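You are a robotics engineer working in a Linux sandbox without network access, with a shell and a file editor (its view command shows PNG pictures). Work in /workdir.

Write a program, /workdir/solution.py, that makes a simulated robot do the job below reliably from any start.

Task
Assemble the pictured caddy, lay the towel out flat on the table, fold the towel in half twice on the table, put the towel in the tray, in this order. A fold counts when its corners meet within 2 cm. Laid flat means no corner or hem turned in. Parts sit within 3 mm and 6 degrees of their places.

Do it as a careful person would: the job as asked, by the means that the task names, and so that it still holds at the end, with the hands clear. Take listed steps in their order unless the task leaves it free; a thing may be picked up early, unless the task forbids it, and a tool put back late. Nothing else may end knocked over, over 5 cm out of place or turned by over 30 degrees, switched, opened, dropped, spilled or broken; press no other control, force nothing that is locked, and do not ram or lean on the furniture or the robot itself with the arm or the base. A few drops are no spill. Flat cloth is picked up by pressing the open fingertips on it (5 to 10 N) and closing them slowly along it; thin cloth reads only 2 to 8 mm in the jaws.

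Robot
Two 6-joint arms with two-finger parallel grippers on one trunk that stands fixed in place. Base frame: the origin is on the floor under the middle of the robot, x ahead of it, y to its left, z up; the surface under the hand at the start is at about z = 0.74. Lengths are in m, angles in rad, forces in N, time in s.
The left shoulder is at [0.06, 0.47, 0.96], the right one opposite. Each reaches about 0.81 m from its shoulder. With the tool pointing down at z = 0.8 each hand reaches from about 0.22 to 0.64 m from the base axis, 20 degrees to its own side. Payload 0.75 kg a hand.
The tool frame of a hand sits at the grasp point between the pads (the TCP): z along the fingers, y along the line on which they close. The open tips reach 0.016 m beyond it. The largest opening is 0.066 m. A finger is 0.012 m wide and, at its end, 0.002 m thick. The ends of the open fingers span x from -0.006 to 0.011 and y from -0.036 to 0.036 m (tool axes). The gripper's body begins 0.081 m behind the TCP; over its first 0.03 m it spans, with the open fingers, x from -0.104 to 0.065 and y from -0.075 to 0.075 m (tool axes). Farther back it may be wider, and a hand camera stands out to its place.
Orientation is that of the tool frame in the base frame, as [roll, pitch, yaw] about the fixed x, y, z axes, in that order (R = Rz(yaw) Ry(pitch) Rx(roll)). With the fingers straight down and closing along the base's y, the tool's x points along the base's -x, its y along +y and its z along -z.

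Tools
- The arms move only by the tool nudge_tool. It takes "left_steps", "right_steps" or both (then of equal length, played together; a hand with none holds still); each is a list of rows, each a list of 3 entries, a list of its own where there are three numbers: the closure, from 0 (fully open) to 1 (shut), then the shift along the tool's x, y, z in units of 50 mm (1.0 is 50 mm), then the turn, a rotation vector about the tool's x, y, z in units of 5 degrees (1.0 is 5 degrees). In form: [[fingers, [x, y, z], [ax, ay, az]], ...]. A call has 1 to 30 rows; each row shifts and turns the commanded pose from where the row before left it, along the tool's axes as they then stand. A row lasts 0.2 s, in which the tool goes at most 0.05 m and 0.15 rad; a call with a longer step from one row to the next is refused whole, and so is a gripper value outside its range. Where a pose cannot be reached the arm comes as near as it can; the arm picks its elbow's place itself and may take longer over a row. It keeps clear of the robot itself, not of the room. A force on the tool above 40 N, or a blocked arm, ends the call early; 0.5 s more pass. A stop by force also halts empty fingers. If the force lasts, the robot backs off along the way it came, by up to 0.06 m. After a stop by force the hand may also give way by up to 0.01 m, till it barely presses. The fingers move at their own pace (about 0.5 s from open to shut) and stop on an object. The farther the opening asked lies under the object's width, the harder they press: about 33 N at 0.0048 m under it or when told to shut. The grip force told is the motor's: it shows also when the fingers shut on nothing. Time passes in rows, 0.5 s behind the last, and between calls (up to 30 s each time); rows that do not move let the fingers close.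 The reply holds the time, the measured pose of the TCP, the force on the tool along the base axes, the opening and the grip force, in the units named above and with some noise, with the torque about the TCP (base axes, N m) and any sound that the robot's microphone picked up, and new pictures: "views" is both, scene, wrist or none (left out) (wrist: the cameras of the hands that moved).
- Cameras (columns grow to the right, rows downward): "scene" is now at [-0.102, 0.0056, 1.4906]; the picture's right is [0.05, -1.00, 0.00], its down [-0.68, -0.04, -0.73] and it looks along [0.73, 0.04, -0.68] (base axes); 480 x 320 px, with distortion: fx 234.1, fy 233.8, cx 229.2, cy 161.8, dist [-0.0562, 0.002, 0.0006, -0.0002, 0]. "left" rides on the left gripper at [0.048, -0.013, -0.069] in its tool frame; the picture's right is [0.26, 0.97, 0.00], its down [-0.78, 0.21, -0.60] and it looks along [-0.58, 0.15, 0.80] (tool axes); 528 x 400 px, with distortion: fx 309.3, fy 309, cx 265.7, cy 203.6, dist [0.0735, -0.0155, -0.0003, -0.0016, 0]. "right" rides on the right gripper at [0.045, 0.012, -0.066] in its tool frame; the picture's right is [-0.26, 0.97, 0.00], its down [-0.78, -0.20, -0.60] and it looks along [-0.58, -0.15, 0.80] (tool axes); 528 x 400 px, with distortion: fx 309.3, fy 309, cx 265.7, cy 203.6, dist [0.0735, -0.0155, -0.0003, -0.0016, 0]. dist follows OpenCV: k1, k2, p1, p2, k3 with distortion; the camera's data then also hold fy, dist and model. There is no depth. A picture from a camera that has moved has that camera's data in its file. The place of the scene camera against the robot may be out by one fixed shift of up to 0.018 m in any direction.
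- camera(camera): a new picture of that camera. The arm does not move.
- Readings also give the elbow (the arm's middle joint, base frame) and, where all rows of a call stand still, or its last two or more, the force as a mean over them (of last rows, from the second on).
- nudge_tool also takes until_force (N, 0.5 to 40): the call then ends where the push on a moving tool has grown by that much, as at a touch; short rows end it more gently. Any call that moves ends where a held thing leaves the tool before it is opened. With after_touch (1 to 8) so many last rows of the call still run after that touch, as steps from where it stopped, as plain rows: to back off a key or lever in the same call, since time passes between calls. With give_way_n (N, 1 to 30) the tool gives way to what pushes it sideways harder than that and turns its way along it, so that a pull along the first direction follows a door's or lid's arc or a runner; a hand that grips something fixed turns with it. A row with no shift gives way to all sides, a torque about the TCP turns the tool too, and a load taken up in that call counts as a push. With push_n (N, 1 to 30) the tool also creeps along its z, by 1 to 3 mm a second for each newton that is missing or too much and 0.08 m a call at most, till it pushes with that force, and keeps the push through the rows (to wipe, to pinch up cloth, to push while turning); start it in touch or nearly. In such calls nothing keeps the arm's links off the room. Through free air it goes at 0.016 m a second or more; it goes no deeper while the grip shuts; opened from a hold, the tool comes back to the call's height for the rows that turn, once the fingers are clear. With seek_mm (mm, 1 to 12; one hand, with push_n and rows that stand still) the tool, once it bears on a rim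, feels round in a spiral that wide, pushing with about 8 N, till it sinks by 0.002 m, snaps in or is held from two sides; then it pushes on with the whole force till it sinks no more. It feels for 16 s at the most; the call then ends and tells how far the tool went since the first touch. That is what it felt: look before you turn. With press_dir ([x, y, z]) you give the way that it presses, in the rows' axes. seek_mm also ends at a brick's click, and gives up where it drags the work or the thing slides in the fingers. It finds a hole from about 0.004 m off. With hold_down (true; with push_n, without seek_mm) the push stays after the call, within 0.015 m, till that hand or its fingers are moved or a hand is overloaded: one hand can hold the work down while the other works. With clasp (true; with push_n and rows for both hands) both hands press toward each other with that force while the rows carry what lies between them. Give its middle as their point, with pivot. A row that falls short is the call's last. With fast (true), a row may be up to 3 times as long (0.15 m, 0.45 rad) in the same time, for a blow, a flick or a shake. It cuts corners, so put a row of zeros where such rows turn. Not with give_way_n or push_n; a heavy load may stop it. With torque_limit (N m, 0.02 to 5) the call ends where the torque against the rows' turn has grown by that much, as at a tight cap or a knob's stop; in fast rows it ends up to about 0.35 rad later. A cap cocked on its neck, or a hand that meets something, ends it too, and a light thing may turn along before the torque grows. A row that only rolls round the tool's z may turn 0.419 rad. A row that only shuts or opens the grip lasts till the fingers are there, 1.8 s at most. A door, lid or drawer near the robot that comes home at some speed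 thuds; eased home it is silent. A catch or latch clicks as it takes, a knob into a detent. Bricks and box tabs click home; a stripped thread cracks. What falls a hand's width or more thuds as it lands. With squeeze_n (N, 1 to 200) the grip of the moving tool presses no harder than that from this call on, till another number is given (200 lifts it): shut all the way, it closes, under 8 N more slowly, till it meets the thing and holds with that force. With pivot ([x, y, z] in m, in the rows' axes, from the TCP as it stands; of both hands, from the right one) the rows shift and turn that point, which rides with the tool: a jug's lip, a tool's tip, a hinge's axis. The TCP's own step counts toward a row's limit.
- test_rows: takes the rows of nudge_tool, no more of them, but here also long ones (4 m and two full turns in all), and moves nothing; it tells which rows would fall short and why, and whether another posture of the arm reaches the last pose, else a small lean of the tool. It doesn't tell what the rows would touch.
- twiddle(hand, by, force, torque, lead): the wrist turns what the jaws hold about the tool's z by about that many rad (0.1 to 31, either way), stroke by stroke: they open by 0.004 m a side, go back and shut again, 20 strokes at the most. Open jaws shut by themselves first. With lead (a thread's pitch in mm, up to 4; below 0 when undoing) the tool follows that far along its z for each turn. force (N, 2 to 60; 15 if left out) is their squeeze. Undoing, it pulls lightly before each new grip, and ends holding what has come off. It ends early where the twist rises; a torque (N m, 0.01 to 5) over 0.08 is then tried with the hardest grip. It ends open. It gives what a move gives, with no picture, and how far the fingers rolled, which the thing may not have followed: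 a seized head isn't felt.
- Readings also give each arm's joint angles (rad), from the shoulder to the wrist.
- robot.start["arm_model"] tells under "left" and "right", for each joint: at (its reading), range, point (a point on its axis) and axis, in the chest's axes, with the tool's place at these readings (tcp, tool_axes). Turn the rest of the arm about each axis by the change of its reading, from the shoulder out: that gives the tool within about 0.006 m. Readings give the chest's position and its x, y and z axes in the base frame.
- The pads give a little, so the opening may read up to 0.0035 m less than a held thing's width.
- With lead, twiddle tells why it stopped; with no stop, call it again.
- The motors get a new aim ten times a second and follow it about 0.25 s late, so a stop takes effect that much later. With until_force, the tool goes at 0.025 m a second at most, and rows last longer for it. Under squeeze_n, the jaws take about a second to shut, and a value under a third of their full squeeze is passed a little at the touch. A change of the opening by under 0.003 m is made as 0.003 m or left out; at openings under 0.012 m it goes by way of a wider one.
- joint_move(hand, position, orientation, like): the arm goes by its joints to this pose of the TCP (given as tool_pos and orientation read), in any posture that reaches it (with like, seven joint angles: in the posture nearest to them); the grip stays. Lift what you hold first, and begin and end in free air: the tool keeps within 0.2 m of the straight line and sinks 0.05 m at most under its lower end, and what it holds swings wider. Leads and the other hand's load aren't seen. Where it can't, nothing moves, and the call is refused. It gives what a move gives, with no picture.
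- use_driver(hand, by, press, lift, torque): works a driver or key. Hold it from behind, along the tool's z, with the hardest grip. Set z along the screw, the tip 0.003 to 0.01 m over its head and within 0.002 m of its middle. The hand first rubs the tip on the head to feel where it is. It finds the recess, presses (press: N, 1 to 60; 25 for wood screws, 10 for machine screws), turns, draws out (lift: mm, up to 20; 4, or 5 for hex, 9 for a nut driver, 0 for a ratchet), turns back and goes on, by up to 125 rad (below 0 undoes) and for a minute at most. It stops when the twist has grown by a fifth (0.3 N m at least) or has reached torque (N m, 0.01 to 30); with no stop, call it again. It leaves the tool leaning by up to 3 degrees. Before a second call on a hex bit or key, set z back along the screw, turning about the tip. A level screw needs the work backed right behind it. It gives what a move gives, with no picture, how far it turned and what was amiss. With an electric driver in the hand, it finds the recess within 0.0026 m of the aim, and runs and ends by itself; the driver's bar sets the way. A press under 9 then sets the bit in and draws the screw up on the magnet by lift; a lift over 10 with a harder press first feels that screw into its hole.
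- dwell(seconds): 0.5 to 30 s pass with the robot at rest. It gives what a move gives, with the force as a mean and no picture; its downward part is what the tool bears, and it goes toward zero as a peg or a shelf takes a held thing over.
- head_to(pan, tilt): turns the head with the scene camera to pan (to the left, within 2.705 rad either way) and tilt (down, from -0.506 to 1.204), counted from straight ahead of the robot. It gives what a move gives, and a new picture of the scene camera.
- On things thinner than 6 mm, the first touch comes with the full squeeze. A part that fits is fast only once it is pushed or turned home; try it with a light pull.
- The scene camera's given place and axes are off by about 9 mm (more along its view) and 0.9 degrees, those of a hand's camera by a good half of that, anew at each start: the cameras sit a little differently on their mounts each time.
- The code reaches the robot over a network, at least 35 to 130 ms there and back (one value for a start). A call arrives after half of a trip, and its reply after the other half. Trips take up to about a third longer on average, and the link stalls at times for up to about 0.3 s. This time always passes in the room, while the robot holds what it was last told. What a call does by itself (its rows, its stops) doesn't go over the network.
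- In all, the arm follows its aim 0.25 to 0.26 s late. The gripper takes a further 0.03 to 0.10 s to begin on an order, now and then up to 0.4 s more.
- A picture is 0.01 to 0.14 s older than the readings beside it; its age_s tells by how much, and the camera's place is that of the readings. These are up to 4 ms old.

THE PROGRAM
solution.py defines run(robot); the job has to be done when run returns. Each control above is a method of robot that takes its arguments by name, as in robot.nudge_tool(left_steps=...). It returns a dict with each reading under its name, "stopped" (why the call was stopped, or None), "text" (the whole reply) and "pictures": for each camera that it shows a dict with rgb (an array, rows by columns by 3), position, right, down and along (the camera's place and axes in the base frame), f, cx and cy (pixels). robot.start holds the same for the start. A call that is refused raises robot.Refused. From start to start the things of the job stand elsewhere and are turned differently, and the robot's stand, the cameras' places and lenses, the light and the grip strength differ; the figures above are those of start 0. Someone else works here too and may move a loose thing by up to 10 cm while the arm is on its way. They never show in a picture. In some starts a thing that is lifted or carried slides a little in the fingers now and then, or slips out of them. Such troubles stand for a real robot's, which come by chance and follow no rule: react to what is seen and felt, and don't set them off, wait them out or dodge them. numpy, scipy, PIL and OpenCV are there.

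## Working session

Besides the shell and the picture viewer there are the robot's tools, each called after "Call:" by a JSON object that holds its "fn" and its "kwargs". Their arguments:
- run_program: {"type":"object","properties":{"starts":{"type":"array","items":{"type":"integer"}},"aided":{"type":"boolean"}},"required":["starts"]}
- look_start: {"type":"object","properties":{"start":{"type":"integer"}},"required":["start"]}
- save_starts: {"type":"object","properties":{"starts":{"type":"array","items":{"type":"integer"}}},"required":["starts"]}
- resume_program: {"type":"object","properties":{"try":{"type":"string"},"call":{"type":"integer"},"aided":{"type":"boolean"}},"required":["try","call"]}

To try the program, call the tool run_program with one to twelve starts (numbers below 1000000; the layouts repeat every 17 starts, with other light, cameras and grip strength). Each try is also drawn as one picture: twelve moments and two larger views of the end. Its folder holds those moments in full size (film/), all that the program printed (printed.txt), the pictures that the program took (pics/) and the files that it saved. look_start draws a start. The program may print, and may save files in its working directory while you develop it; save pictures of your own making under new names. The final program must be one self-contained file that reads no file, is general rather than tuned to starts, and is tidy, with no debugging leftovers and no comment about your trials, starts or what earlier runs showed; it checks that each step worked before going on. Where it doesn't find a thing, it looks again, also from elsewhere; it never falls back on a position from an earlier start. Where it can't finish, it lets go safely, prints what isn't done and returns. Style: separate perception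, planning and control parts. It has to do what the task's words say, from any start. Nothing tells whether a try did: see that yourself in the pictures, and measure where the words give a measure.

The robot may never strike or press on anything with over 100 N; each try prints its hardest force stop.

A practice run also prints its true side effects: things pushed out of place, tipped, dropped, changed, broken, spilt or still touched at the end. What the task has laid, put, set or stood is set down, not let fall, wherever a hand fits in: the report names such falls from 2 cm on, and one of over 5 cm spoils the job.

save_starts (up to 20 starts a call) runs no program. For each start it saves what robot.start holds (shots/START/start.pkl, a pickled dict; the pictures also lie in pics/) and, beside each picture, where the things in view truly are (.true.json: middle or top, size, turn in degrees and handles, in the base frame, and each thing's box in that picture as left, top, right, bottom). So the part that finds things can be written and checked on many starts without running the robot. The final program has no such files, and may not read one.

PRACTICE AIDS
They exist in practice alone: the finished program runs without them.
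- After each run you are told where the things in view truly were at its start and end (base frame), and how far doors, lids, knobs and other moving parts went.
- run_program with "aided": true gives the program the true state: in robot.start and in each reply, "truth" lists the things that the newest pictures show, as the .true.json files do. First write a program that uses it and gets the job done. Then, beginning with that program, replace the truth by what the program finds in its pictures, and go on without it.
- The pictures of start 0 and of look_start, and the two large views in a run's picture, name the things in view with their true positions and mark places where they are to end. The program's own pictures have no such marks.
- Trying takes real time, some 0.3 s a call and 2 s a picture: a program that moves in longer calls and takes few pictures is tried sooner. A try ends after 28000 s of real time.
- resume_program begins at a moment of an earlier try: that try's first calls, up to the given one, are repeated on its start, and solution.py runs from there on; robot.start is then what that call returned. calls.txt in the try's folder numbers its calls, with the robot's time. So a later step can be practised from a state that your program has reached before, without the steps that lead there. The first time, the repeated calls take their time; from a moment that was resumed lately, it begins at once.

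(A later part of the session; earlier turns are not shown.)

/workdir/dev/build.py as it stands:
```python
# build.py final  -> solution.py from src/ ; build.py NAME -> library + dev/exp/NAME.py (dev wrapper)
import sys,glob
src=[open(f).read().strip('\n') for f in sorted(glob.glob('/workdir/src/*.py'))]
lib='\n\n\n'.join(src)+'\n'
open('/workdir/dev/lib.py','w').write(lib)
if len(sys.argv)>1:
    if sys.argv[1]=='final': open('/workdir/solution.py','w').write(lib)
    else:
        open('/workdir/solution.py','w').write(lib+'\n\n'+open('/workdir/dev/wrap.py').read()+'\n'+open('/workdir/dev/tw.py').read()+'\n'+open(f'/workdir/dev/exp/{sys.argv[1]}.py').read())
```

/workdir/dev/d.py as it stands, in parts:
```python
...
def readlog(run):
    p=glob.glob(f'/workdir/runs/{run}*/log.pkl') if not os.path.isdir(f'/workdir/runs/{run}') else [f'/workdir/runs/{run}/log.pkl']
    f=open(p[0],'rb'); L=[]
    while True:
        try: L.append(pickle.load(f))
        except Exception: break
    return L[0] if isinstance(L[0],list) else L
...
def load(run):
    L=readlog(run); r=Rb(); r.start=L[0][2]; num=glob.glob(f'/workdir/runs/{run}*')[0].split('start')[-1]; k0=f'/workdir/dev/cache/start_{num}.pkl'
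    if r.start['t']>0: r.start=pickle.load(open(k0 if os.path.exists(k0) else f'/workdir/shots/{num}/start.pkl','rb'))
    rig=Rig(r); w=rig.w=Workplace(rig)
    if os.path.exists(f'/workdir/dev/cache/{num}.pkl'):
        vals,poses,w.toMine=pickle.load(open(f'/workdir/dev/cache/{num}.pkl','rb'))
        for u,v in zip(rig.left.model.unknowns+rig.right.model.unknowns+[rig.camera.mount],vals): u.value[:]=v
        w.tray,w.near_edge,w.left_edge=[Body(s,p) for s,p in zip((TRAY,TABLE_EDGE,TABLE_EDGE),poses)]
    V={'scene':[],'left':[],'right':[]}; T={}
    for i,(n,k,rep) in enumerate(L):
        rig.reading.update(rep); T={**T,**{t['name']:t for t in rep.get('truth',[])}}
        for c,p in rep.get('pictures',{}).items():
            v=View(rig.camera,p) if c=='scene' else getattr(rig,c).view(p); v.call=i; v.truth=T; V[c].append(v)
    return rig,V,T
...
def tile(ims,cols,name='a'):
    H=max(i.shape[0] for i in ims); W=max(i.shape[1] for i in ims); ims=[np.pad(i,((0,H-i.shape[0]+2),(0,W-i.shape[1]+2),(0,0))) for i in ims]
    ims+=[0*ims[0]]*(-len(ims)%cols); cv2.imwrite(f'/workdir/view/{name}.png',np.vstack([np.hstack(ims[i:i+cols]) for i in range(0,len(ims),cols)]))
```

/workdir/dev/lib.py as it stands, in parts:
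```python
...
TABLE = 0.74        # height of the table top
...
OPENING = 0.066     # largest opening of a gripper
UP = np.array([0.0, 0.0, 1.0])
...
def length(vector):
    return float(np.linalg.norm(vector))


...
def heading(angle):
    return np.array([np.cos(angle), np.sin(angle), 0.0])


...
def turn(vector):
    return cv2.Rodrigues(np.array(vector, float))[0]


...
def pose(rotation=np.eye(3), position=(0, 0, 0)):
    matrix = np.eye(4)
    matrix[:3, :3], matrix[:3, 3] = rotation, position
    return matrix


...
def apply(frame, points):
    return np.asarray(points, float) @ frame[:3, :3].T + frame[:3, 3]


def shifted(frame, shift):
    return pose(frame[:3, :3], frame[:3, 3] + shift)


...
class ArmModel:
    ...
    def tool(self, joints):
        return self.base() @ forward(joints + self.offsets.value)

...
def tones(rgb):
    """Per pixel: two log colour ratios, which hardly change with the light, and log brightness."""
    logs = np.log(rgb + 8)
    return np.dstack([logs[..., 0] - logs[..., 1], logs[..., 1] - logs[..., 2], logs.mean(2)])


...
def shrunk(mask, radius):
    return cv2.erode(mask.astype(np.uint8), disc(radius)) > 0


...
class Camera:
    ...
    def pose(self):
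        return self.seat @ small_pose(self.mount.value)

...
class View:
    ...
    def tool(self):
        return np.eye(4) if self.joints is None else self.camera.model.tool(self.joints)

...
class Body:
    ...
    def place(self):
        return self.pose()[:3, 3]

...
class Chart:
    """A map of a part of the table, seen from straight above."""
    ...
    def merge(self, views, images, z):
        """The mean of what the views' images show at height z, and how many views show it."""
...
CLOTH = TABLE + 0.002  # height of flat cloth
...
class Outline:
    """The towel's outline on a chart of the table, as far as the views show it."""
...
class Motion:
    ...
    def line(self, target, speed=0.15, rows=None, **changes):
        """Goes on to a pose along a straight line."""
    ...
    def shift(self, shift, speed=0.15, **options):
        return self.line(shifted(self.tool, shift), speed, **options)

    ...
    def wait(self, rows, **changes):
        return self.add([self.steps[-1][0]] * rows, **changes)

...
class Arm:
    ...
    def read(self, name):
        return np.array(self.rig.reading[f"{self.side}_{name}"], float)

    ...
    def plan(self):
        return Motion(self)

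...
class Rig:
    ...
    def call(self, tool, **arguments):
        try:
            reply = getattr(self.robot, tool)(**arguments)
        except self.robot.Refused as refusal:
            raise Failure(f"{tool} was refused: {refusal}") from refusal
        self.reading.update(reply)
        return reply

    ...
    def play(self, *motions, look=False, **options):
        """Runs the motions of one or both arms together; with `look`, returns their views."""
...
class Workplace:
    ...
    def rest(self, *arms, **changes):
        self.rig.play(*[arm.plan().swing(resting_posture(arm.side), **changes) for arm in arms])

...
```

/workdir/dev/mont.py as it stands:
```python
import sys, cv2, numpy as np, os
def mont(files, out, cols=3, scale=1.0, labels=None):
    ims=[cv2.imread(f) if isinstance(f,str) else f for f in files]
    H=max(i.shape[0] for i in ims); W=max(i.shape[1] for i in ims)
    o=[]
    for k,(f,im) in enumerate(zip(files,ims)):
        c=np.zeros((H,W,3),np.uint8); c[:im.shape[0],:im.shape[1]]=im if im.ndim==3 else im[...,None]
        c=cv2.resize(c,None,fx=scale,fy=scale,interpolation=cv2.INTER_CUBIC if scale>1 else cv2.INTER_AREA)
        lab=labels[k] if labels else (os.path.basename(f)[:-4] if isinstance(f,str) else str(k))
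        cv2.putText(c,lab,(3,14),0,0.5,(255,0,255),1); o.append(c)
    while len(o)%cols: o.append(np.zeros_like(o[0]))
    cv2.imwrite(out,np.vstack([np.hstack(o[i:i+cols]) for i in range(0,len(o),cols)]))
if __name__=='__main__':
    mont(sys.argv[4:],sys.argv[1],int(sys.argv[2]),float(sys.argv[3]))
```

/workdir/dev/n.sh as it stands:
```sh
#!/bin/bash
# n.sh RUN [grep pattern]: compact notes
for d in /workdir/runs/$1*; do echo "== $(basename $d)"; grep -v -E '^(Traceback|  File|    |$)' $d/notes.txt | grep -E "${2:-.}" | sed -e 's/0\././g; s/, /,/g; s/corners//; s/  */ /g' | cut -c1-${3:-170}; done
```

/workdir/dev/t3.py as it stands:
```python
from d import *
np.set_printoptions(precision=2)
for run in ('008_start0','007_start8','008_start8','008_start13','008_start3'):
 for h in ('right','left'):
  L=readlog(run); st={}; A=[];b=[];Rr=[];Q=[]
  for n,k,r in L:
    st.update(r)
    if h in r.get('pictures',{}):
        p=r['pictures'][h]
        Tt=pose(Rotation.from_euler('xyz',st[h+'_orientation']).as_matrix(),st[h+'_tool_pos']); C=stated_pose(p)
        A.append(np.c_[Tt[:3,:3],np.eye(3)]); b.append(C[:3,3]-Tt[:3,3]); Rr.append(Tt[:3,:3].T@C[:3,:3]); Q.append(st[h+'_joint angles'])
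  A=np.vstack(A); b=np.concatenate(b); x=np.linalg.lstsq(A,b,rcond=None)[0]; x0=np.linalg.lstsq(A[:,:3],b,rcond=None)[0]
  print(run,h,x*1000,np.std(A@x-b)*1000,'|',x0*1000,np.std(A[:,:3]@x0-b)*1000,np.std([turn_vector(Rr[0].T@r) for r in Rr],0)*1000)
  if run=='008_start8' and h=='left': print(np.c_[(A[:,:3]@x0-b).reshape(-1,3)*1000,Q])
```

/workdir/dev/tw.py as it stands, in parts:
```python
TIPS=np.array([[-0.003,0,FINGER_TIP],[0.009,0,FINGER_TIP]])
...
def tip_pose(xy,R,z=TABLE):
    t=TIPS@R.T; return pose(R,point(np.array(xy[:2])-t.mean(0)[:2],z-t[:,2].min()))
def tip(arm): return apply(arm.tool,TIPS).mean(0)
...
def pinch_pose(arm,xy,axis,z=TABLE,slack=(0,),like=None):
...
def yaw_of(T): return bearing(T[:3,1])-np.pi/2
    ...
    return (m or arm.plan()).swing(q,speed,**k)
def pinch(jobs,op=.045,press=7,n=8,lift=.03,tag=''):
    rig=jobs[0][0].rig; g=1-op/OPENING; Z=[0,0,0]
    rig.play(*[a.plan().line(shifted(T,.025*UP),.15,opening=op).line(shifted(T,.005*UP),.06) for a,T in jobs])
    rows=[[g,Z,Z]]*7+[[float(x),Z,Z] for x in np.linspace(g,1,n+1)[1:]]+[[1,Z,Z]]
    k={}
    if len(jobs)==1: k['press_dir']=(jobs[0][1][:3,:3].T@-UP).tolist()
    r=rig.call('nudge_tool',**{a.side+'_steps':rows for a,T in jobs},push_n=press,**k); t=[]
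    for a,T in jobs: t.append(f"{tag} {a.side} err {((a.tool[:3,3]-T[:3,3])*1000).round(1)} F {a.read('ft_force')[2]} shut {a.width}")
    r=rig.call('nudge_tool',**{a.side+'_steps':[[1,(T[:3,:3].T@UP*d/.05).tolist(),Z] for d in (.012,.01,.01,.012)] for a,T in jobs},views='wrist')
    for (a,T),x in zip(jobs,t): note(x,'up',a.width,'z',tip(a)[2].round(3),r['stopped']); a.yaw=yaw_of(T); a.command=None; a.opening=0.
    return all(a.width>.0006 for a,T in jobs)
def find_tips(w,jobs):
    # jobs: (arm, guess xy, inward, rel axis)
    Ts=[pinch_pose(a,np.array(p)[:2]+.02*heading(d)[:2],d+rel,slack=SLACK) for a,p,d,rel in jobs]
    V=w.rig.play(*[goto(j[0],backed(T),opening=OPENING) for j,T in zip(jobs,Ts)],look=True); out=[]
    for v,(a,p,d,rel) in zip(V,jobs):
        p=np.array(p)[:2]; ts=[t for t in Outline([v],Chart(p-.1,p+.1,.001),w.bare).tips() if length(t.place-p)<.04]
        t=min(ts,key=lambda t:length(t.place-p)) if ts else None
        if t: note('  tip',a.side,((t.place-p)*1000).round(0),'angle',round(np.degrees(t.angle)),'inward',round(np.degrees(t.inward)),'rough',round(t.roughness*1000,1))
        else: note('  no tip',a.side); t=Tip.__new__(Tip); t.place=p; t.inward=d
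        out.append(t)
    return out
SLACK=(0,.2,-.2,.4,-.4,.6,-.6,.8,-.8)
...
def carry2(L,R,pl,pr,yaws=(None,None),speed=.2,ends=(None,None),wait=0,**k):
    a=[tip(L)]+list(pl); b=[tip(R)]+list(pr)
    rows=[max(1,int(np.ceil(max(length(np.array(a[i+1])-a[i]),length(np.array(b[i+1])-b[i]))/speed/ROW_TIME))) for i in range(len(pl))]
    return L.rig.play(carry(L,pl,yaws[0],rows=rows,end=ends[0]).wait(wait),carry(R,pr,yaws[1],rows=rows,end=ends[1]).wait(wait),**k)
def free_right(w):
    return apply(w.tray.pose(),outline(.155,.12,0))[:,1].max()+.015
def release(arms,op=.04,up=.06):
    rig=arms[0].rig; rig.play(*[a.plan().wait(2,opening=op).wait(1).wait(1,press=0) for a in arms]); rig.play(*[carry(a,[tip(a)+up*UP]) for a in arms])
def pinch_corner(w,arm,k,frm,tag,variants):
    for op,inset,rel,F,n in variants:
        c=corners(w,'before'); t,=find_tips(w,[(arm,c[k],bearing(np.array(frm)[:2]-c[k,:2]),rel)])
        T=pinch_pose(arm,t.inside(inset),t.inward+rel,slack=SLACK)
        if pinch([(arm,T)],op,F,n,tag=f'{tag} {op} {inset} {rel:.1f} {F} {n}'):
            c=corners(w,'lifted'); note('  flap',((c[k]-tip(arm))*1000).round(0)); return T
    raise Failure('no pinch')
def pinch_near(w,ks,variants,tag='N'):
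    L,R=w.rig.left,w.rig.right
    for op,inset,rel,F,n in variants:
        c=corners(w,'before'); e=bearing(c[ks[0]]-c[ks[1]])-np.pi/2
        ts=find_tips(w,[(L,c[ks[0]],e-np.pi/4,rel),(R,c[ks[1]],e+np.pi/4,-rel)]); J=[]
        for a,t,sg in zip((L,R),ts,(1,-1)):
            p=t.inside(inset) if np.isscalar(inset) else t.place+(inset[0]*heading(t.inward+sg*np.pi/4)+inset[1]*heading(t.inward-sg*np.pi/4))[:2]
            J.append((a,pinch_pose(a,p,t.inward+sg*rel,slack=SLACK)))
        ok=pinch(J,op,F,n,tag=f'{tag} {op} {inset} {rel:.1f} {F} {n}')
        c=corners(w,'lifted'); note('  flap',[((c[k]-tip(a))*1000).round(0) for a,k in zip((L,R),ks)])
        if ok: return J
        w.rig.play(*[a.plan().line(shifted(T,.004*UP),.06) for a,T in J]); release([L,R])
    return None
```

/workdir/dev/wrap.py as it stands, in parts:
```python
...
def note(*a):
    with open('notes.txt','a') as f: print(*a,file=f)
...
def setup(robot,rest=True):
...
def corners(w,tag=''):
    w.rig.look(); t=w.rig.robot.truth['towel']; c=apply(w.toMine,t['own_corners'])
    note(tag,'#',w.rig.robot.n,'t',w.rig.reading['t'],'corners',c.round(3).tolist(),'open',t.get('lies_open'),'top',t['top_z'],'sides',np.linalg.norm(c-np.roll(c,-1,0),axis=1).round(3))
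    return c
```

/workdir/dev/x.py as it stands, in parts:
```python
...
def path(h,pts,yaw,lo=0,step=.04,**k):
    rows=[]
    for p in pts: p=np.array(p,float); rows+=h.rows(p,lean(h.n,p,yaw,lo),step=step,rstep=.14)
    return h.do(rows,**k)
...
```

```bash
cd /workdir; dev/n.sh 013 '^(  |A|B|C|wall|stretched|trail|curtain)' 140 | sed 's/ open.*//; s/^\(stretched\|trail\|curtain\) \(# [0-9]*\) t [0-9.]*/\1 \2/'
```

```text
== 013_start0
 tip left [12. 17.] angle 86 inward -109 rough .3
A .045 .03 .0 7 8 left err [ 5.8 -1. -.5] F 1.7 shut .0024 up .0022 z .759 None
 flap [-8. -7. -6.]
trail # 16 [[.494,.019,.741],[.245,.027,.704],[.589,.155,.838],[.588,.089,1.094]]
 no tip right
C .045 .03 .0 7 8 right err [7.3 7.2 .9] F 9.6 shut .0 up .0 z .753 None
 tip right [-1. -.] angle 94 inward -30 rough .2
C .06 .04 .0 7 10 right err [5.9 9.9 .3] F 12.7 shut .0027 up .0027 z .748 None
 flap [-11. 3. -7.]
stretched # 31 [[.304,.031,.825],[.279,-.073,1.027],[.242,.285,.831],[.289,.419,1.028]]
 tip left [-1. 3.] angle 86 inward -21 rough .3
B .045 .03 .0 7 8 left err [ 4.5 -3.1 .9] F 12.8 shut .0018 up .0 z .768 stopped in row 4 (left hand): the held thing left the tool; the com
 tip left [-1. 4.] angle 98 inward -23 rough .4
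B .06 .04 .0 7 10 left err [ 5.1 -3.9 .5] F 13.2 shut .0022 up .0022 z .765 None
 flap [-2. . -4.]
curtain # 52 [[.238,-.03,.832],[.276,.005,1.097],[.288,.394,1.105],[.244,.43,.851]]
wall 467 cpu 2
== 013_start1
 tip left [1. 6.] angle 90 inward 164 rough .6
A .03 .024 .0 7 5 left err [ 7.9 -2.3 -.2] F 9.8 shut .007 up .0016 z .752 None
 flap [ 9. -1. -11.]
trail # 16 [[.467,.109,.743],[.407,.087,.757],[.634,.189,.797],[.641,.155,1.086]]
 no tip right
C .03 .024 .0 7 5 right err [6.1 7.8 2.2] F 11.7 shut .002 up .002 z .752 None
 flap [-2. -1. -11.]
stretched # 25 [[.323,.155,.773],[.324,-.018,1.023],[.364,.289,.788],[.339,.477,1.028]]
 tip left [-1. 3.] angle 89 inward -6 rough .3
B .03 .024 .0 7 5 left err [ 4.7 -4. .9] F 11.3 shut .0 up .0 z .762 None
 tip left [-2. 4.] angle 100 inward -5 rough .1
B .045 .03 .0 7 8 left err [ 5.4 -3.7 1.4] F 1.9 shut .0055 up .002 z .761 None
 flap [-12. 12. -12.]
curtain # 46 [[.319,.329,.932],[.323,.066,1.079],[.336,.468,1.092],[.373,.441,.894]]
wall 367 cpu 2
== 013_start2
 tip left [-1. 8.] angle 83 inward -131 rough .4
A .045 .02 .0 7 8 left err [ 8. -.1 -4.6] F 1.6 shut .0048 up .0021 z .754 None
 flap [18. -4. -1.]
trail # 16 [[.501,-.009,.741],[.336,.089,.741],[.624,.098,.825],[.608,.077,1.116]]
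 tip right [-2. .] angle 91 inward -24 rough .6
C .045 .02 .0 7 8 right err [7.7 6.8 1.9] F 1.4 shut .0024 up .0024 z .752 None
 flap [-1. 3. -9.]
stretched # 25 [[.319,.034,.803],[.29,-.071,1.026],[.265,.29,.795],[.316,.41,1.039]]
 tip left [-1. 8.] angle 32 inward -23 rough 1.9
B .045 .02 .0 7 8 left err [ 7.9 -3.3 -3.3] F 11.4 shut .0042 up .0018 z .766 None
 flap [ 2. 3. 23.]
curtain # 40 [[.298,-.053,.819],[.294,-.0,1.099],[.301,.394,1.132],[.322,.412,.817]]
wall 366 cpu 2
== 013_start3
 tip left [ 1. -1.] angle 93 inward -127 rough .3
A .045 .03 .0 7 8 left err [ 7.5 -1.2 -.9] F 1.7 shut .0021 up .0021 z .753 None
 flap [ 1. 8. -5.]
trail # 15 [[.486,.144,.741],[.334,.15,.741],[.542,.237,.813],[.606,.23,1.1]]
 tip right [-1. -6.] angle 94 inward 52 rough .3
wall 140 cpu 1
== 013_start4
 tip left [2. 1.] angle 89 inward -162 rough .5
A .03 .024 .0 7 5 left err [9.5 1.8 .1] F 12.0 shut .002 up .002 z .751 None
 flap [ 3. 2. -8.]
trail # 16 [[.489,.182,.741],[.293,.163,.741],[.55,.243,.801],[.604,.211,1.102]]
 tip right [-1. -3.] angle 98 inward -26 rough .4
C .03 .024 .0 7 5 right err [4.1 8.7 .8] F 11.1 shut .002 up .002 z .749 None
 flap [-11. 5. -8.]
stretched # 26 [[.277,.168,.786],[.286,.044,1.024],[.253,.403,.786],[.302,.541,1.033]]
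 tip left [-11. -6.] angle 57 inward 4 rough 2.0
B .03 .024 .0 7 5 left err [ 5.8 -1.1 -.3] F 11.5 shut .0023 up .0007 z .767 stopped in row 4 (left hand): the held thing left the tool; the
 flap [-12. 1. -26.]
curtain # 41 [[.174,.083,.823],[.292,.12,1.092],[.26,.31,.741],[.571,.244,.741]]
wall 296 cpu 2
== 013_start8
 tip left [3. 4.] angle 94 inward -164 rough .3
A .045 .02 .0 7 8 left err [ 8.8 -2.2 2.3] F 11.3 shut .0027 up .0027 z .75 None
 flap [-4. -1. -4.]
trail # 15 [[.476,.172,.741],[.312,.107,.741],[.532,.179,.809],[.598,.164,1.1]]
 tip right [-2. -1.] angle 92 inward -21 rough .5
C .045 .02 .0 7 8 right err [1.2 7.1 1. ] F 1.7 shut .002 up .002 z .747 None
 flap [ 1. 4. -2.]
stretched # 24 [[.277,.123,.772],[.3,.002,1.031],[.279,.357,.786],[.297,.49,1.035]]
 tip left [-19. 16.] angle 125 inward -73 rough 1.9
B .045 .02 .0 7 8 left err [ .7 2. -.1] F 3.2 shut .0 up .0 z .777 None
 tip left [-18. -.] angle 133 inward -42 rough 2.9
B .045 .03 .0 7 8 left err [ 4.3 -2.8 1. ] F 9.4 shut .0017 up .0017 z .772 None
 flap [ -1. 14. -17.]
wall 363 cpu 2
```

```bash
cd /workdir/dev; cat > sc.py <<'E'
# sc.py RUN tags... : scene pictures at the notes' tags, one row per start
from d import *
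import re
run=sys.argv[1]; tags=sys.argv[2:]; ims=[]
for dd in sorted(glob.glob(f'/workdir/runs/{run}*')):
    n=os.path.basename(dd); L=readlog(n); N=open(dd+'/notes.txt').read()
    for tg in tags:
        tg,_,k=tg.partition(':'); m=re.findall(rf'^{tg} # (\d+)',N,re.M); k=int(k or -1)
        if len(m)>max(k,0):
            im=np.ascontiguousarray(L[int(m[k])][2]['pictures']['scene']['rgb'][60:290,30:310,::-1]); cv2.putText(im,n.split('start')[1]+' '+tg,(2,12),0,.45,(255,0,255))
        else: im=np.zeros((230,280,3),np.uint8)
        ims.append(im)
tile(ims,len(tags))
E
python sc.py 013 trail stretched laid released curtain hem
```

```text
(no output)
```

View /workdir/view/a.png

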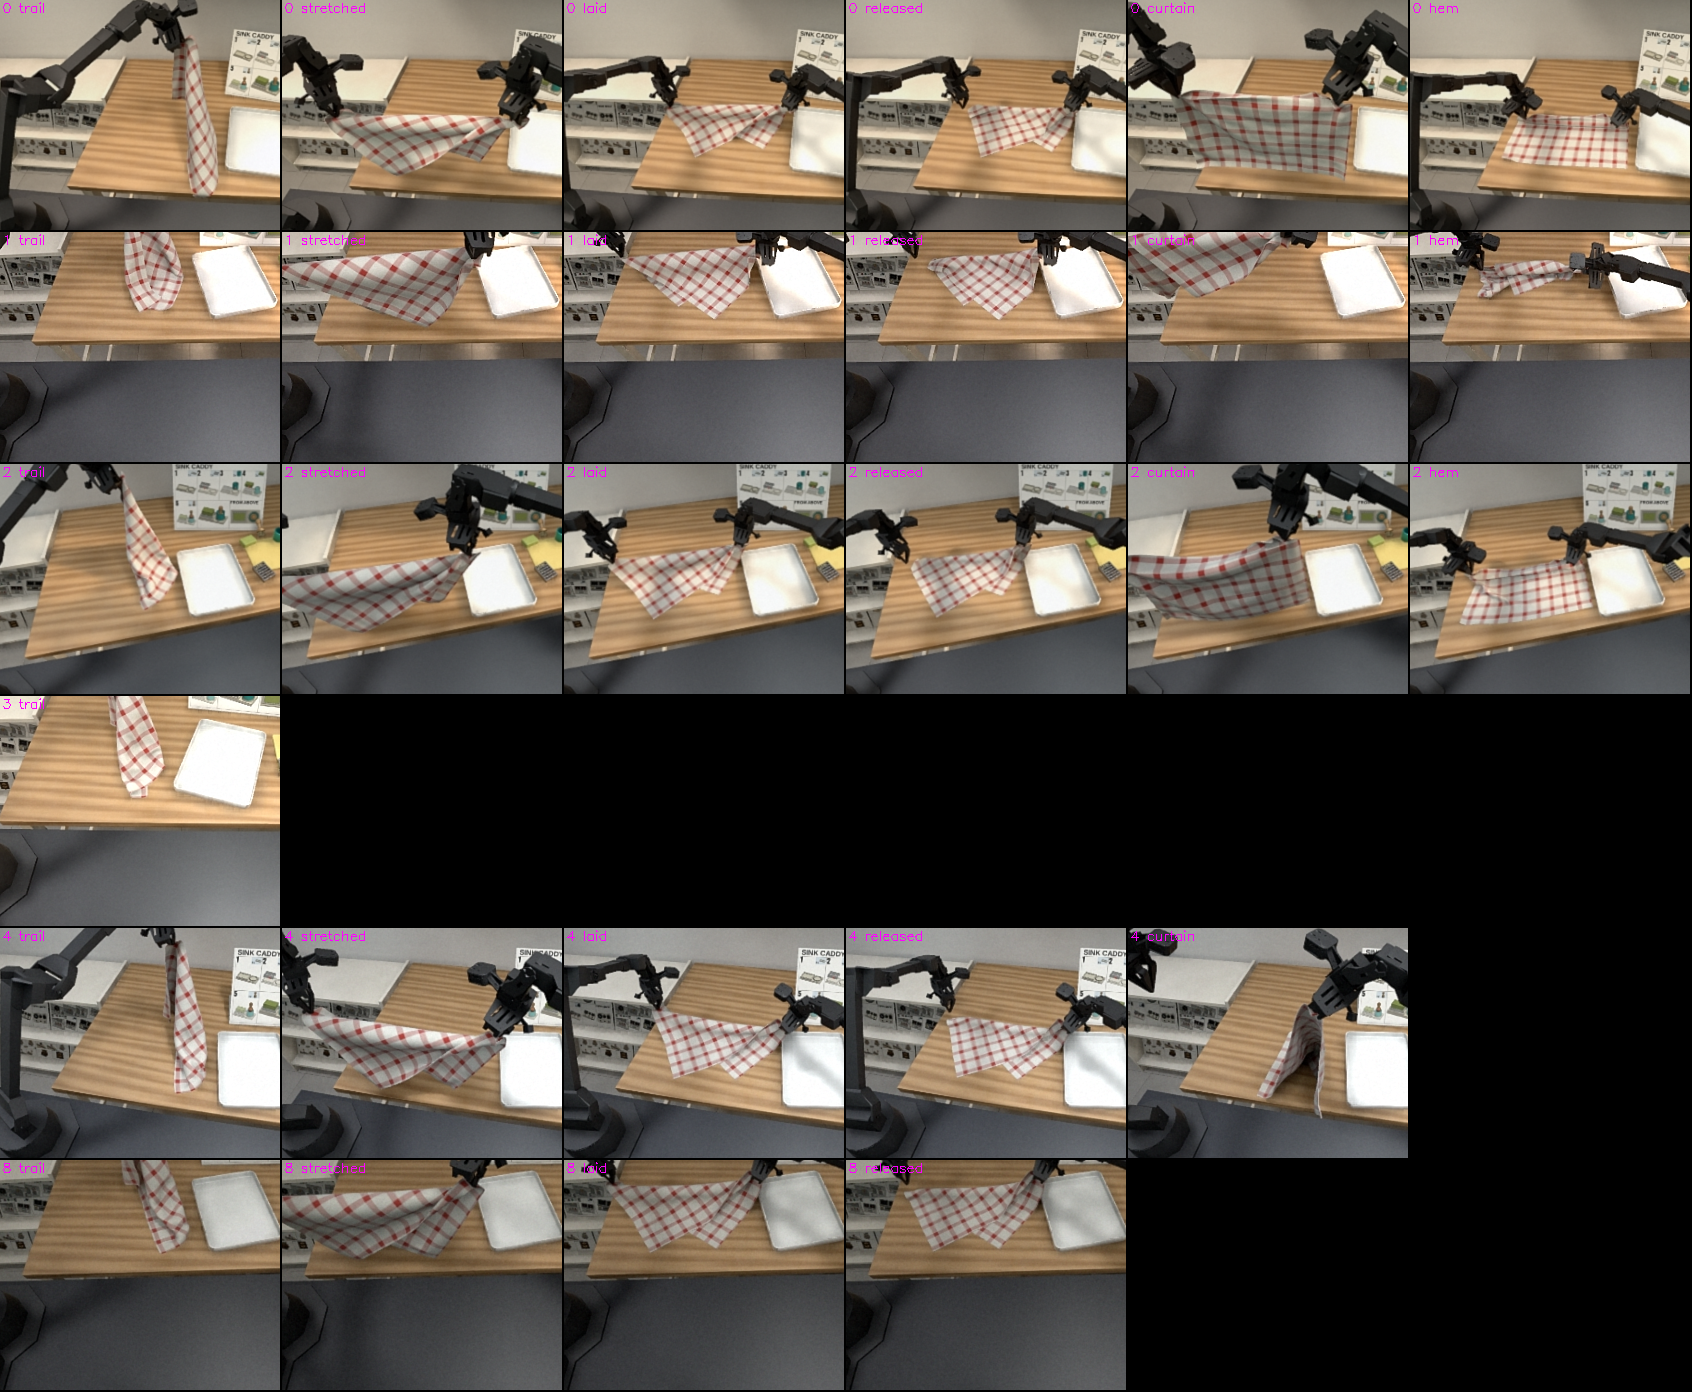

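```bash
cd /workdir/dev
cat > t6.py <<'E'
from d import *
import re
for s in (0,1,2,4,8):
    rig,V,T=load(f'013_start{s}'); w=rig.w; N=open(f'/workdir/runs/013_start{s}/notes.txt').read(); out=[]
    for tg in ('laid','released'):
        k=int(re.findall(rf'^{tg} # (\d+)',N,re.M)[0]); v=[v for v in V['scene'] if v.call==k][0]
        ch=Chart((.25,-.15),(.62,.6),.002); o=Outline([v],ch,w.bare)
        red=ch.merge([v],[v.tones[...,0]],CLOTH)[0]; gx,gy=np.gradient(cv2.GaussianBlur(red,(0,0),1.5)); z=(gx+1j*gy)[shrunk(o.mask,5)]
        out.append(round(float((z**4/abs(z)**2).sum().imag/(abs(z)**2).sum()),2))
    print(s,out)
E
python t6.py
cat > exp/t4.py <<'E'
def lay_flat(w,J,xn,y0,press):
    rig=w.rig; L,R=rig.left,rig.right; D=length(tip(L)-tip(R))/2-.003; ym=y0+.232
    way=[(.12,.9),(.28,1.06),(.38,1.06)]
    carry2(L,R,[[xn+x,ym+D,z] for x,z in way],[[xn+x,ym-D,z] for x,z in way],wait=2,speed=.22); corners(w,'curtain')
    E=[tip_pose((xn+.04,ym+sg*D),pinch_pose(a,(xn+.04,ym+sg*D),a.yaw+np.pi/2,like=a.yaw,slack=SLACK)[:3,:3],TABLE+.005) for a,sg in ((L,1),(R,-1))]
    way=[(.36,1.02),(.2,.88),(.07,.775),(.04,.745)]
    carry2(L,R,[[xn+x,ym+D,z] for x,z in way],[[xn+x,ym-D,z] for x,z in way],speed=.15,ends=E); corners(w,'down')
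def spread(arms,op,press,n=6):
    rig=arms[0].rig; Z=[0,0,0]; g=1-op/OPENING
    if press:
        rig.call('nudge_tool',**{a.side+'_steps':[[1,Z,Z]]*5+[[float(x),Z,Z] for x in np.linspace(1,g,n+1)[1:]] for a in arms},push_n=press)
        rig.call('nudge_tool',**{a.side+'_steps':[[g,(a.tool[:3,:3].T@UP*.4).tolist(),Z]]*3 for a in arms})
        for a in arms: a.command=None; a.opening=op
    else:
        rig.play(*[a.plan().wait(n,opening=op).wait(1).shift(.04*UP,.1) for a in arms])
@guarded
def run(robot):
    rig,w=setup(robot); L,R=rig.left,rig.right; y0=free_right(w); xn=w.near_edge.place[0]
    c=corners(w,'start'); ks=sorted(np.argsort(c[:,0])[:2],key=lambda k:-c[k,1])
    Vb=(.06,.035,0,7,10)
    J=pinch_near(w,ks,[Vb,Vb]); lay_flat(w,J,xn,y0,0); spread([L,R],.06,3); w.rest(L,R); corners(w,'flat')
    H=np.pi/4
    VS=[((.045,.026,0,7,8),3),((.045,.026,0,7,8),0),((.045,(.022,.015),H,7,8),3),((.045,(.012,.015),H,7,8),0),((.03,.02,0,9,8),0),((.06,.03,0,7,12),0)]
    if w.number==2: VS=[((.045,(.03,.02),H,7,8),0),((.035,(.012,.012),H,7,8),0),((.035,(.022,.015),H,10,8),3),((.045,.015,0,7,8),0),((.045,.026,0,4,14),3),((.045,.03,np.pi/2,7,8),0)]
    for V,press in VS:
        try:
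            J=pinch_near(w,ks,[V])
            if J is None: continue
            carry2(L,R,[tip(L)+[.03,0,.1]],[tip(R)+[.03,0,.1]]); c=corners(w,'high'); note('  flap',[((c[k]-tip(a))*1000).round(0) for a,k in zip((L,R),ks)],L.width,R.width)
            D=length(tip(L)-tip(R))/2; ym=y0+.232
            rig.play(*[a.plan().line(shifted(T,[.07,0,.05]),.12).line(shifted(T,[0,0,.004]),.08) for a,T in J])
            spread([L,R],V[0],press); corners(w,f'after {press}')
        except Failure as f:
            note('  FAIL',f); release([L,R])
    w.rest(L,R); corners(w,'end')
E
python build.py t4
```

```text
0 [-0.04, -0.14]
1 [0.16, 0.05]
2 [-0.1, -0.14]
4 [-0.05, -0.07]
8 [-0.02, -0.04]
```

Call:
{"fn": "resume_program", "kwargs": {"try": "013_start0", "call": 58, "aided": true}}

```text
start 0: the program ran to its end; ended at 316 s after 89 calls; force stops 0; side effects: none; picture: runs/014_start0/film.png
truly, at the start (base frame, m): sink caddy middle [0.32, -0.445, 0.751], turned -92.0 degrees; soap grid middle [0.445, -0.431, 0.758], turned -84.0 degrees; brush cup middle [0.457, -0.567, 0.773], turned 96.0 degrees; olive soap middle [0.575, -0.41, 0.76], turned -93.0 degrees; pot brush middle [0.642, -0.639, 0.756], turned 52.0 degrees; towel middle [0.507, 0.237, 0.761], its own corners [[0.552, 0.225, 0.741], [0.433, 0.115, 0.752], [0.53, 0.194, 0.797], [0.53, 0.418, 0.741]], 25% lying open; table top [0.645, -0.41, 0.74], turned 90.0 degrees; towel tray top [0.474, -0.194, 0.744], turned -96.0 degrees; tray middle [0.474, -0.194, 0.754], turned -96.0 degrees; yellow soap board middle [0.496, -0.469, 0.744], turned -84.0 degrees
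truly, at the end (base frame, m): sink caddy middle [0.32, -0.445, 0.751], turned -92.0 degrees; soap grid middle [0.445, -0.431, 0.758], turned -84.0 degrees; brush cup middle [0.457, -0.567, 0.773], turned 96.0 degrees; olive soap middle [0.575, -0.41, 0.76], turned -93.0 degrees; pot brush middle [0.642, -0.639, 0.756], turned 52.0 degrees; towel middle [0.35, 0.211, 0.733], its own corners [[0.236, -0.016, 0.673], [0.497, -0.016, 0.754], [0.51, 0.441, 0.741], [0.241, 0.432, 0.683]], 82% lying open; table top [0.645, -0.41, 0.74], turned 90.0 degrees; towel tray top [0.474, -0.194, 0.744], turned -96.0 degrees
```

Call:
{"fn": "resume_program", "kwargs": {"try": "013_start2", "call": 46, "aided": true}}

```text
start 2: the program ran to its end; ended at 338 s after 108 calls; force stops 0; side effects: none; picture: runs/015_start2/film.png
truly, at the start (base frame, m): sink caddy middle [0.326, -0.555, 0.751], turned 109.0 degrees; soap grid middle [0.405, -0.396, 0.754], turned 16.0 degrees; brush cup middle [0.578, -0.541, 0.773], turned -121.0 degrees; olive soap middle [0.581, -0.392, 0.76], turned -74.0 degrees; pot brush middle [0.642, -0.472, 0.776], turned -90.0 degrees; towel middle [0.513, 0.254, 0.763], its own corners [[0.561, 0.186, 0.749], [0.472, 0.136, 0.742], [0.566, 0.244, 0.769], [0.57, 0.442, 0.741]], 24% lying open; table top [0.645, -0.41, 0.74], turned 90.0 degrees; towel tray top [0.425, -0.187, 0.744], turned -89.0 degrees; tray middle [0.425, -0.187, 0.754], turned -89.0 degrees; yellow soap board middle [0.505, -0.465, 0.744], turned -90.0 degrees
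truly, at the end (base frame, m): sink caddy middle [0.326, -0.555, 0.751], turned 109.0 degrees; soap grid middle [0.405, -0.396, 0.754], turned 16.0 degrees; brush cup middle [0.578, -0.541, 0.773], turned -121.0 degrees; olive soap middle [0.581, -0.392, 0.76], turned -74.0 degrees; pot brush middle [0.642, -0.472, 0.776], turned -90.0 degrees; towel middle [0.498, 0.191, 0.752], its own corners [[0.489, 0.019, 0.741], [0.481, -0.024, 0.741], [0.653, 0.306, 0.741], [0.442, 0.44, 0.741]], 43% lying open; table top [0.645, -0.41, 0.74], turned 90.0 degrees; towel tray top [0.425, -0.187, 0.744], turned -89.0 degrees
```

```bash
cd /workdir; for r in 014 015; do dev/n.sh $r '^(  |N|wall|flat|down|after|curtain|Trace)' 175 | sed 's/ t [0-9.]*//; s/array//g; s/ top.*//'; done
```

```text
== 014_start0
 tip left [-. 3.] angle 94 inward -51 rough .7
 tip right [-. -1.] angle 85 inward 46 rough .6
N .06 .035 .0 7 10 left err [ 4.8 -.8 .6] F 12.9 shut .0024 up .0024 z .772 None
N .06 .035 .0 7 10 right err [4.3 8.5 .6] F 9.4 shut .0019 up .0018 z .757 None
 flap [([-8., 1.,-6.]),([-16., -5., -8.])]
curtain # 13 [[.617,-.016,1.053],[.653,-.037,.783],[.695,.413,.803],[.609,.388,1.06]] open .22
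down # 15 [[.261,-.023,.741],[.564,-.052,.752],[.577,.406,.741],[.272,.394,.741]] open .96
flat # 21 [[.238,-.05,.741],[.564,-.052,.753],[.577,.406,.741],[.257,.409,.745]] open .99
 tip left [-2. -1.] angle 113 inward -49 rough 1.7
 no tip right
N .045 .026 .0 7 8 left err [ 4.2 -2.9 1.4] F 12.9 shut .0022 up .0021 z .776 None
N .045 .026 .0 7 8 right err [3.3 8.9 1.2] F 1.3 shut .0 up .0 z .76 None
 flap [([-2., 6.,-6.]),([-22., -5.,-19.])]
 no tip left
 no tip right
N .045 .026 .0 7 8 left err [ 1.7 -1.5 1.6] F 7.0 shut .0104 up .0021 z .78 None
N .045 .026 .0 7 8 right err [-5.7 8.5 1. ] F 3.0 shut .0109 up .0002 z .774 None
 flap [([-4., 5.,-6.]),([-19., -8.,-61.])]
 no tip left
 no tip right
N .045 (.022,.015) .8 7 8 left err [ 2.8 -2.2 2.6] F 4.5 shut .0061 up .0022 z .783 None
N .045 (.022,.015) .8 7 8 right err [.1 7.6 1.2] F 3.3 shut .005 up .0 z .773 None
 flap [([-19., 29.,-14.]),([-12., -9.,-8.])]
 no tip left
 no tip right
N .045 (.012,.015) .8 7 8 left err [-2.4 2.4 5.5] F 11.4 shut .0 up .0 z .784 None
N .045 (.012,.015) .8 7 8 right err [-.6 -.5 2.7] F 11.0 shut .0 up .0 z .76 None
 flap [([ 1., 9.,-85.]),([ -9., -5.,-66.])]
 no tip left
 no tip right
N .03 .02 .0 9 8 left err [-11.2 4.9 1.7] F 5.3 shut .0 up .0 z .789 None
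N .03 .02 .0 9 8 right err [2.8 2.5 .7] F 12.6 shut .0 up .0 z .757 None
 flap [([ 6., 8.,-9.]),([-12.,-1.,-67.])]
 no tip left
 no tip right
N .06 .03 .0 7 12 left err [ .8 -.2 1.3] F 5.9 shut .0453 up .0 z .78 None
N .06 .03 .0 7 12 right err [-1.7 11.2 -.1] F 2.0 shut .045 up .0 z .772 None
 flap [([-13., 21.,-97.]),([-17.,-27.,-99.])]
wall 440 cpu 5
== 015_start2
 tip left [ 7. 11.] angle 112 inward -78 rough .9
 tip right [-1. -.] angle 86 inward 46 rough 1.0
N .06 .035 .0 7 10 left err [ 6.9 -1.8 -4.3] F 9.9 shut .0024 up .0024 z .768 None
N .06 .035 .0 7 10 right err [4. 7.6 1.2] F 12.5 shut .0 up .0 z .756 None
 flap [([-8.,-2.,23.]),([-25., 11.,-15.])]
 tip left [-24. 3.] angle 55 inward -121 rough 2.7
 tip right [ 1. -.] angle 85 inward 46 rough .7
N .06 .035 .0 7 10 left err [ .2 -3.5 -5.9] F 9.5 shut .0 up .0 z .771 None
N .06 .035 .0 7 10 right err [4.9 7. 1.6] F 1.5 shut .0021 up .0021 z .753 None
 flap [([ 43., -3.,-19.]),([-1.,-2.,-3.])]
curtain # 27 [[.34,.003,.741],[.558,-.027,.758],[.566,.428,.741],[.33,.424,.751]] open .72
down # 29 [[.34,.003,.741],[.558,-.027,.758],[.566,.428,.741],[.33,.424,.751]] open .72
flat # 35 [[.342,.003,.741],[.558,-.027,.758],[.566,.428,.741],[.33,.424,.751]] open .72
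 tip left [-12. -.] angle 87 inward -37 rough 1.4
 no tip right
N .045 (.03,.02) .8 7 8 left err [ 3.8 .3 -4.2] F 6.0 shut .0051 up .0015 z .773 None
N .045 (.03,.02) .8 7 8 right err [4.4 9.9 1.6] F 1.1 shut .0063 up .0021 z .77 None
 flap [([-14., 18., 13.]),([-2.,-14.,-29.])]
 flap [([-14., 16., 12.]),([-16.,-35.,-53.])] .0015 .0021
 FAIL the right arm cannot reach [.44 .03 .81]
 tip left [4. 2.] angle 91 inward -45 rough 1.9
 no tip right
N .035 (.012,.012) .8 7 8 left err [ 5.4 .1 -4.4] F 4.5 shut .0177 up .0027 z .773 None
N .035 (.012,.012) .8 7 8 right err [5.8 6.8 2.6] F 1.5 shut .0174 up .0021 z .77 None
 flap [([-3.,15.,16.]),([ 4.,-2.,-27.])]
 flap [([-3.,13.,15.]),([ 22., -4.,-129.])] .0027 .0021
 FAIL the right arm cannot reach [.45 . .81]
 tip left [-. 1.] angle 96 inward -47 rough .9
 tip right [-26. -3.] angle 118 inward 46 rough 1.6
N .035 (.022,.015) .8 10 8 left err [ 5.3 .4 -3.2] F 15.6 shut .0048 up .0024 z .767 None
N .035 (.022,.015) .8 10 8 right err [ 6.1 11.2 2.6] F 13.2 shut .0018 up .0 z .751 None
 flap [([-1.,15., 9.]),([ 16., 19.,-1.])]
 tip left [7. 7.] angle 108 inward -82 rough 1.5
 no tip right
N .045 .015 .0 7 8 left err [ 6.1 -.7 -3.1] F 11.0 shut .0225 up .0018 z .766 None
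N .045 .015 .0 7 8 right err [ .7 18. 1.9] F 1.5 shut .0204 up .0018 z .753 None
 flap [([-11., -2., 9.]),([ 8., -6.,-1.])]
 flap [([-12., -2., 8.]),([ -19., -3.,-106.])] .0018 .0018
 FAIL the right arm cannot reach [.52 . .81]
 tip left [ 8. 11.] angle 116 inward -79 rough .7
 no tip right
N .045 .026 .0 4 14 left err [ 5.7 -.7 -3.3] F 7.8 shut .0018 up .0018 z .765 None
N .045 .026 .0 4 14 right err [ 7. 26.4 1.8] F 11.0 shut .0021 up .0021 z .751 None
 flap [([-15., -2., 2.]),([ 2.,-27.,-1.])]
 flap [([-12., -4., 2.]),([ -29., -29.,-109.])] .0018 .0021
 FAIL the right arm cannot reach [.54 .03 .81]
 tip left [-14. 4.] angle 100 inward -55 rough .7
 tip right [-2. 4.] angle 83 inward -112 rough 2.4
N .045 .03 1.6 7 8 left err [ 5.6 .1 -4.4] F 1.2 shut .0021 up .0021 z .764 None
N .045 .03 1.6 7 8 right err [ 6.8 11.6 .7] F 11.2 shut .0015 up .0015 z .75 None
 flap [([ 1., 15.,-1.]),([3.,24.,-6.])]
 flap [([ 12., 14.,-1.]),([ 13., 12.,-101.])] .0018 .0015
 FAIL the right arm cannot reach [.5 . .81]
wall 598 cpu 6
```

```bash
cd /workdir/dev; python - <<'E'
from d import *
for run in ('014_start0','013_start2'):
    rig,V,T=load(run); L=readlog(run); prev=None
    for i,(n,k,r) in enumerate(L[:40]):
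        rig.reading.update(r)
        cur={a.side:a.tool[:3,3].copy() for a in (rig.left,rig.right)}; q={a.side:a.joints for a in (rig.left,rig.right)}
        if k.get('push_n'):
            for s in cur:
                if s+'_steps' in k: print(run,i,s,((cur[s]-prev[s])*1000).round(1),((q[s]-pq[s])*1000).round(1),'dt',round(r['t']-L[i-1][2]['t'],1))
        prev=cur; pq=q
E
python sc.py 014 curtain down flat after.3:0
```

```text
014_start0 7 left [ 5.5 -0.2 -4.5] [  1.   15.9  -3.8   5.2 -34.6  -3.3] dt 7.3
014_start0 7 right [ 5.4  9.8 -5.4] [  1.7  21.7 -23.3  -1.2 -39.1   4.7] dt 7.3Traceback (most recent call last):
  File "<stdin>", line 9, in <module>
KeyError: 't'
```

View /workdir/view/a.png

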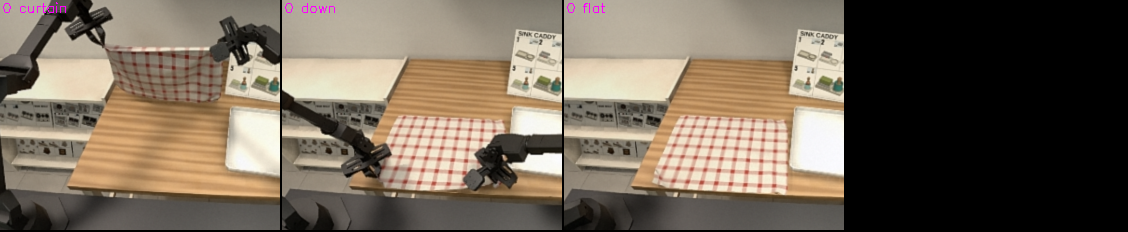

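```bash
cd /workdir/dev
python - <<'E'
s=open('tw.py').read()
a=s.index('def pinch(jobs'); b=s.index('def find_tips')
s=s[:a]+'''def bear(arms,force):
    rig=arms[0].rig; log=[]
    for i in range(4):
        f={a:a.read('mean force')[2]-4.5 for a in arms}; log.append([round(float(x),1) for x in f.values()])
        if all(abs(x-force)<2 for x in f.values()): break
        rig.play(*[a.plan().wait(1,press=a.press+force-f[a]).wait(1) for a in arms])
    return log
def pinch(jobs,op=.045,press=7,n=8,lift=.04,tag=''):
    rig=jobs[0][0].rig; arms=[a for a,T in jobs]
    rig.play(*[a.plan().line(shifted(T,.02*UP),.15,opening=op).line(shifted(T,.002*UP),.04).wait(1,press=press+3).wait(1) for a,T in jobs])
    log=bear(arms,press); t=[]
    for a,T in jobs: t.append(f"{tag} {a.side[0]} err {((a.tool[:3,3]-T[:3,3])*1000).round(0)} tilt {np.degrees(a.tool[2,1]-T[2,1]):.1f}")
    rig.play(*[a.plan().wait(n,opening=0).wait(1) for a,T in jobs]); t=[x+f" F {a.read('ft_force')[2]} shut {a.width}" for x,a in zip(t,arms)]
    try: rig.play(*[a.plan().wait(1,press=0).shift(lift*UP,.1) for a,T in jobs],look=True)
    except Failure as f: note('  ',f)
    for (a,T),x in zip(jobs,t): note(x,'up',a.width); a.yaw=yaw_of(T)
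    note('  press',log)
    return all(a.width>.001 for a,T in jobs)
def tilted(T,inward,tilt):
    c=apply(T,TIPS).mean(0); R=turn(np.radians(tilt)*heading(inward+np.pi/2)); return pose(R@T[:3,:3],c+R@(T[:3,3]-c))
'''+s[b:]
s=s.replace('''    for op,inset,rel,F,n in variants:
        c=corners(w,'before'); e=''','''    for op,inset,rel,F,n,tilt in variants:
        c=corners(w,'before'); e=''')
s=s.replace("J.append((a,pinch_pose(a,p,t.inward+sg*rel,slack=SLACK)))","J.append((a,tilted(pinch_pose(a,p,t.inward+sg*rel,slack=SLACK),t.inward+sg*rel,tilt)))")
s=s.replace("ok=pinch(J,op,F,n,tag=f'{tag} {op} {inset} {rel:.1f} {F} {n}')","ok=pinch(J,op,F,n,tag=f'{tag} {op} {inset} {rel:.1f} {F} {n} {tilt}')")
s=s.replace("w.rig.play(*[a.plan().line(shifted(T,.004*UP),.06) for a,T in J]); release([L,R])","w.rig.play(*[a.plan().line(shifted(T,.004*UP),.06) for a,T in J]); spread([L,R],op,3)")
s+='''def spread(arms,op,press,n=6):
    rig=arms[0].rig
    if press: rig.play(*[a.plan().shift(-.004*UP,.03).wait(1,press=press+3).wait(1) for a in arms]); note('  spread',bear(arms,press))
    rig.play(*[a.plan().wait(n,opening=op).wait(1).wait(1,press=0).shift(.04*UP,.1) for a in arms])
def lay_flat(w,xn,y0,end=.075):
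    rig=w.rig; L,R=rig.left,rig.right; D=length(tip(L)-tip(R))/2-.003; ym=y0+.245; xn=xn+end-.04
    way=[(.12,.9),(.26,1.06),(.36,1.06)]
    carry2(L,R,[[xn+x,ym+D,z] for x,z in way],[[xn+x,ym-D,z] for x,z in way],wait=2,speed=.22); corners(w,'curtain')
    E=[tip_pose((xn+.04,ym+sg*D),pinch_pose(a,(xn+.04,ym+sg*D),a.yaw+np.pi/2,like=a.yaw,slack=SLACK)[:3,:3],TABLE+.005) for a,sg in ((L,1),(R,-1))]
    way=[(.35,1.02),(.2,.88),(.07,.775),(.04,.745)]
    carry2(L,R,[[xn+x,ym+D,z] for x,z in way],[[xn+x,ym-D,z] for x,z in way],speed=.15,ends=E); corners(w,'down')
'''
open('tw.py','w').write(s)
E
cat > exp/t4.py <<'E'
@guarded
def run(robot):
    rig,w=setup(robot); L,R=rig.left,rig.right; y0=free_right(w); xn=w.near_edge.place[0]
    c=corners(w,'start'); ks=sorted(np.argsort(c[:,0])[:2],key=lambda k:-c[k,1])
    Vb=(.06,.037,0,7,10,0)
    J=pinch_near(w,ks,[Vb,Vb]); lay_flat(w,xn,y0,.09); spread([L,R],.06,3); corners(w,'flat')
    H=np.pi/4
    VS=[((.045,.028,0,7,8,0),3),((.045,.028,0,7,8,1.5),0),((.045,.028,0,7,8,-1.5),3),((.045,(.026,.015),H,7,8,0),3),((.045,(.012,.015),H,7,8,0),0),((.03,.021,0,7,6,0),0),((.045,.017,0,7,8,0),0),((.035,.028,np.pi/2,7,6,0),0)]
    for V,press in VS:
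        try:
            J=pinch_near(w,ks,[V])
            if J is None: continue
            carry2(L,R,[tip(L)+[.08,0,.08]],[tip(R)+[.08,0,.08]]); c=corners(w,'high'); note('  flap',[((c[k]-tip(a))*1000).round(0) for a,k in zip((L,R),ks)],L.width,R.width)
            P=[apply(T,TIPS).mean(0) for a,T in J]
            carry2(L,R,[P[0]+[.03,0,.03],P[0]+[0,0,.005]],[P[1]+[.03,0,.03],P[1]+[0,0,.005]],ends=[T for a,T in J],speed=.12)
            spread([L,R],V[0],press); corners(w,f'after {press}')
        except Failure as f:
            note('  FAIL',f); release([L,R])
    w.rest(L,R); corners(w,'end')
E
python build.py t4
```

```text
(no output)
```

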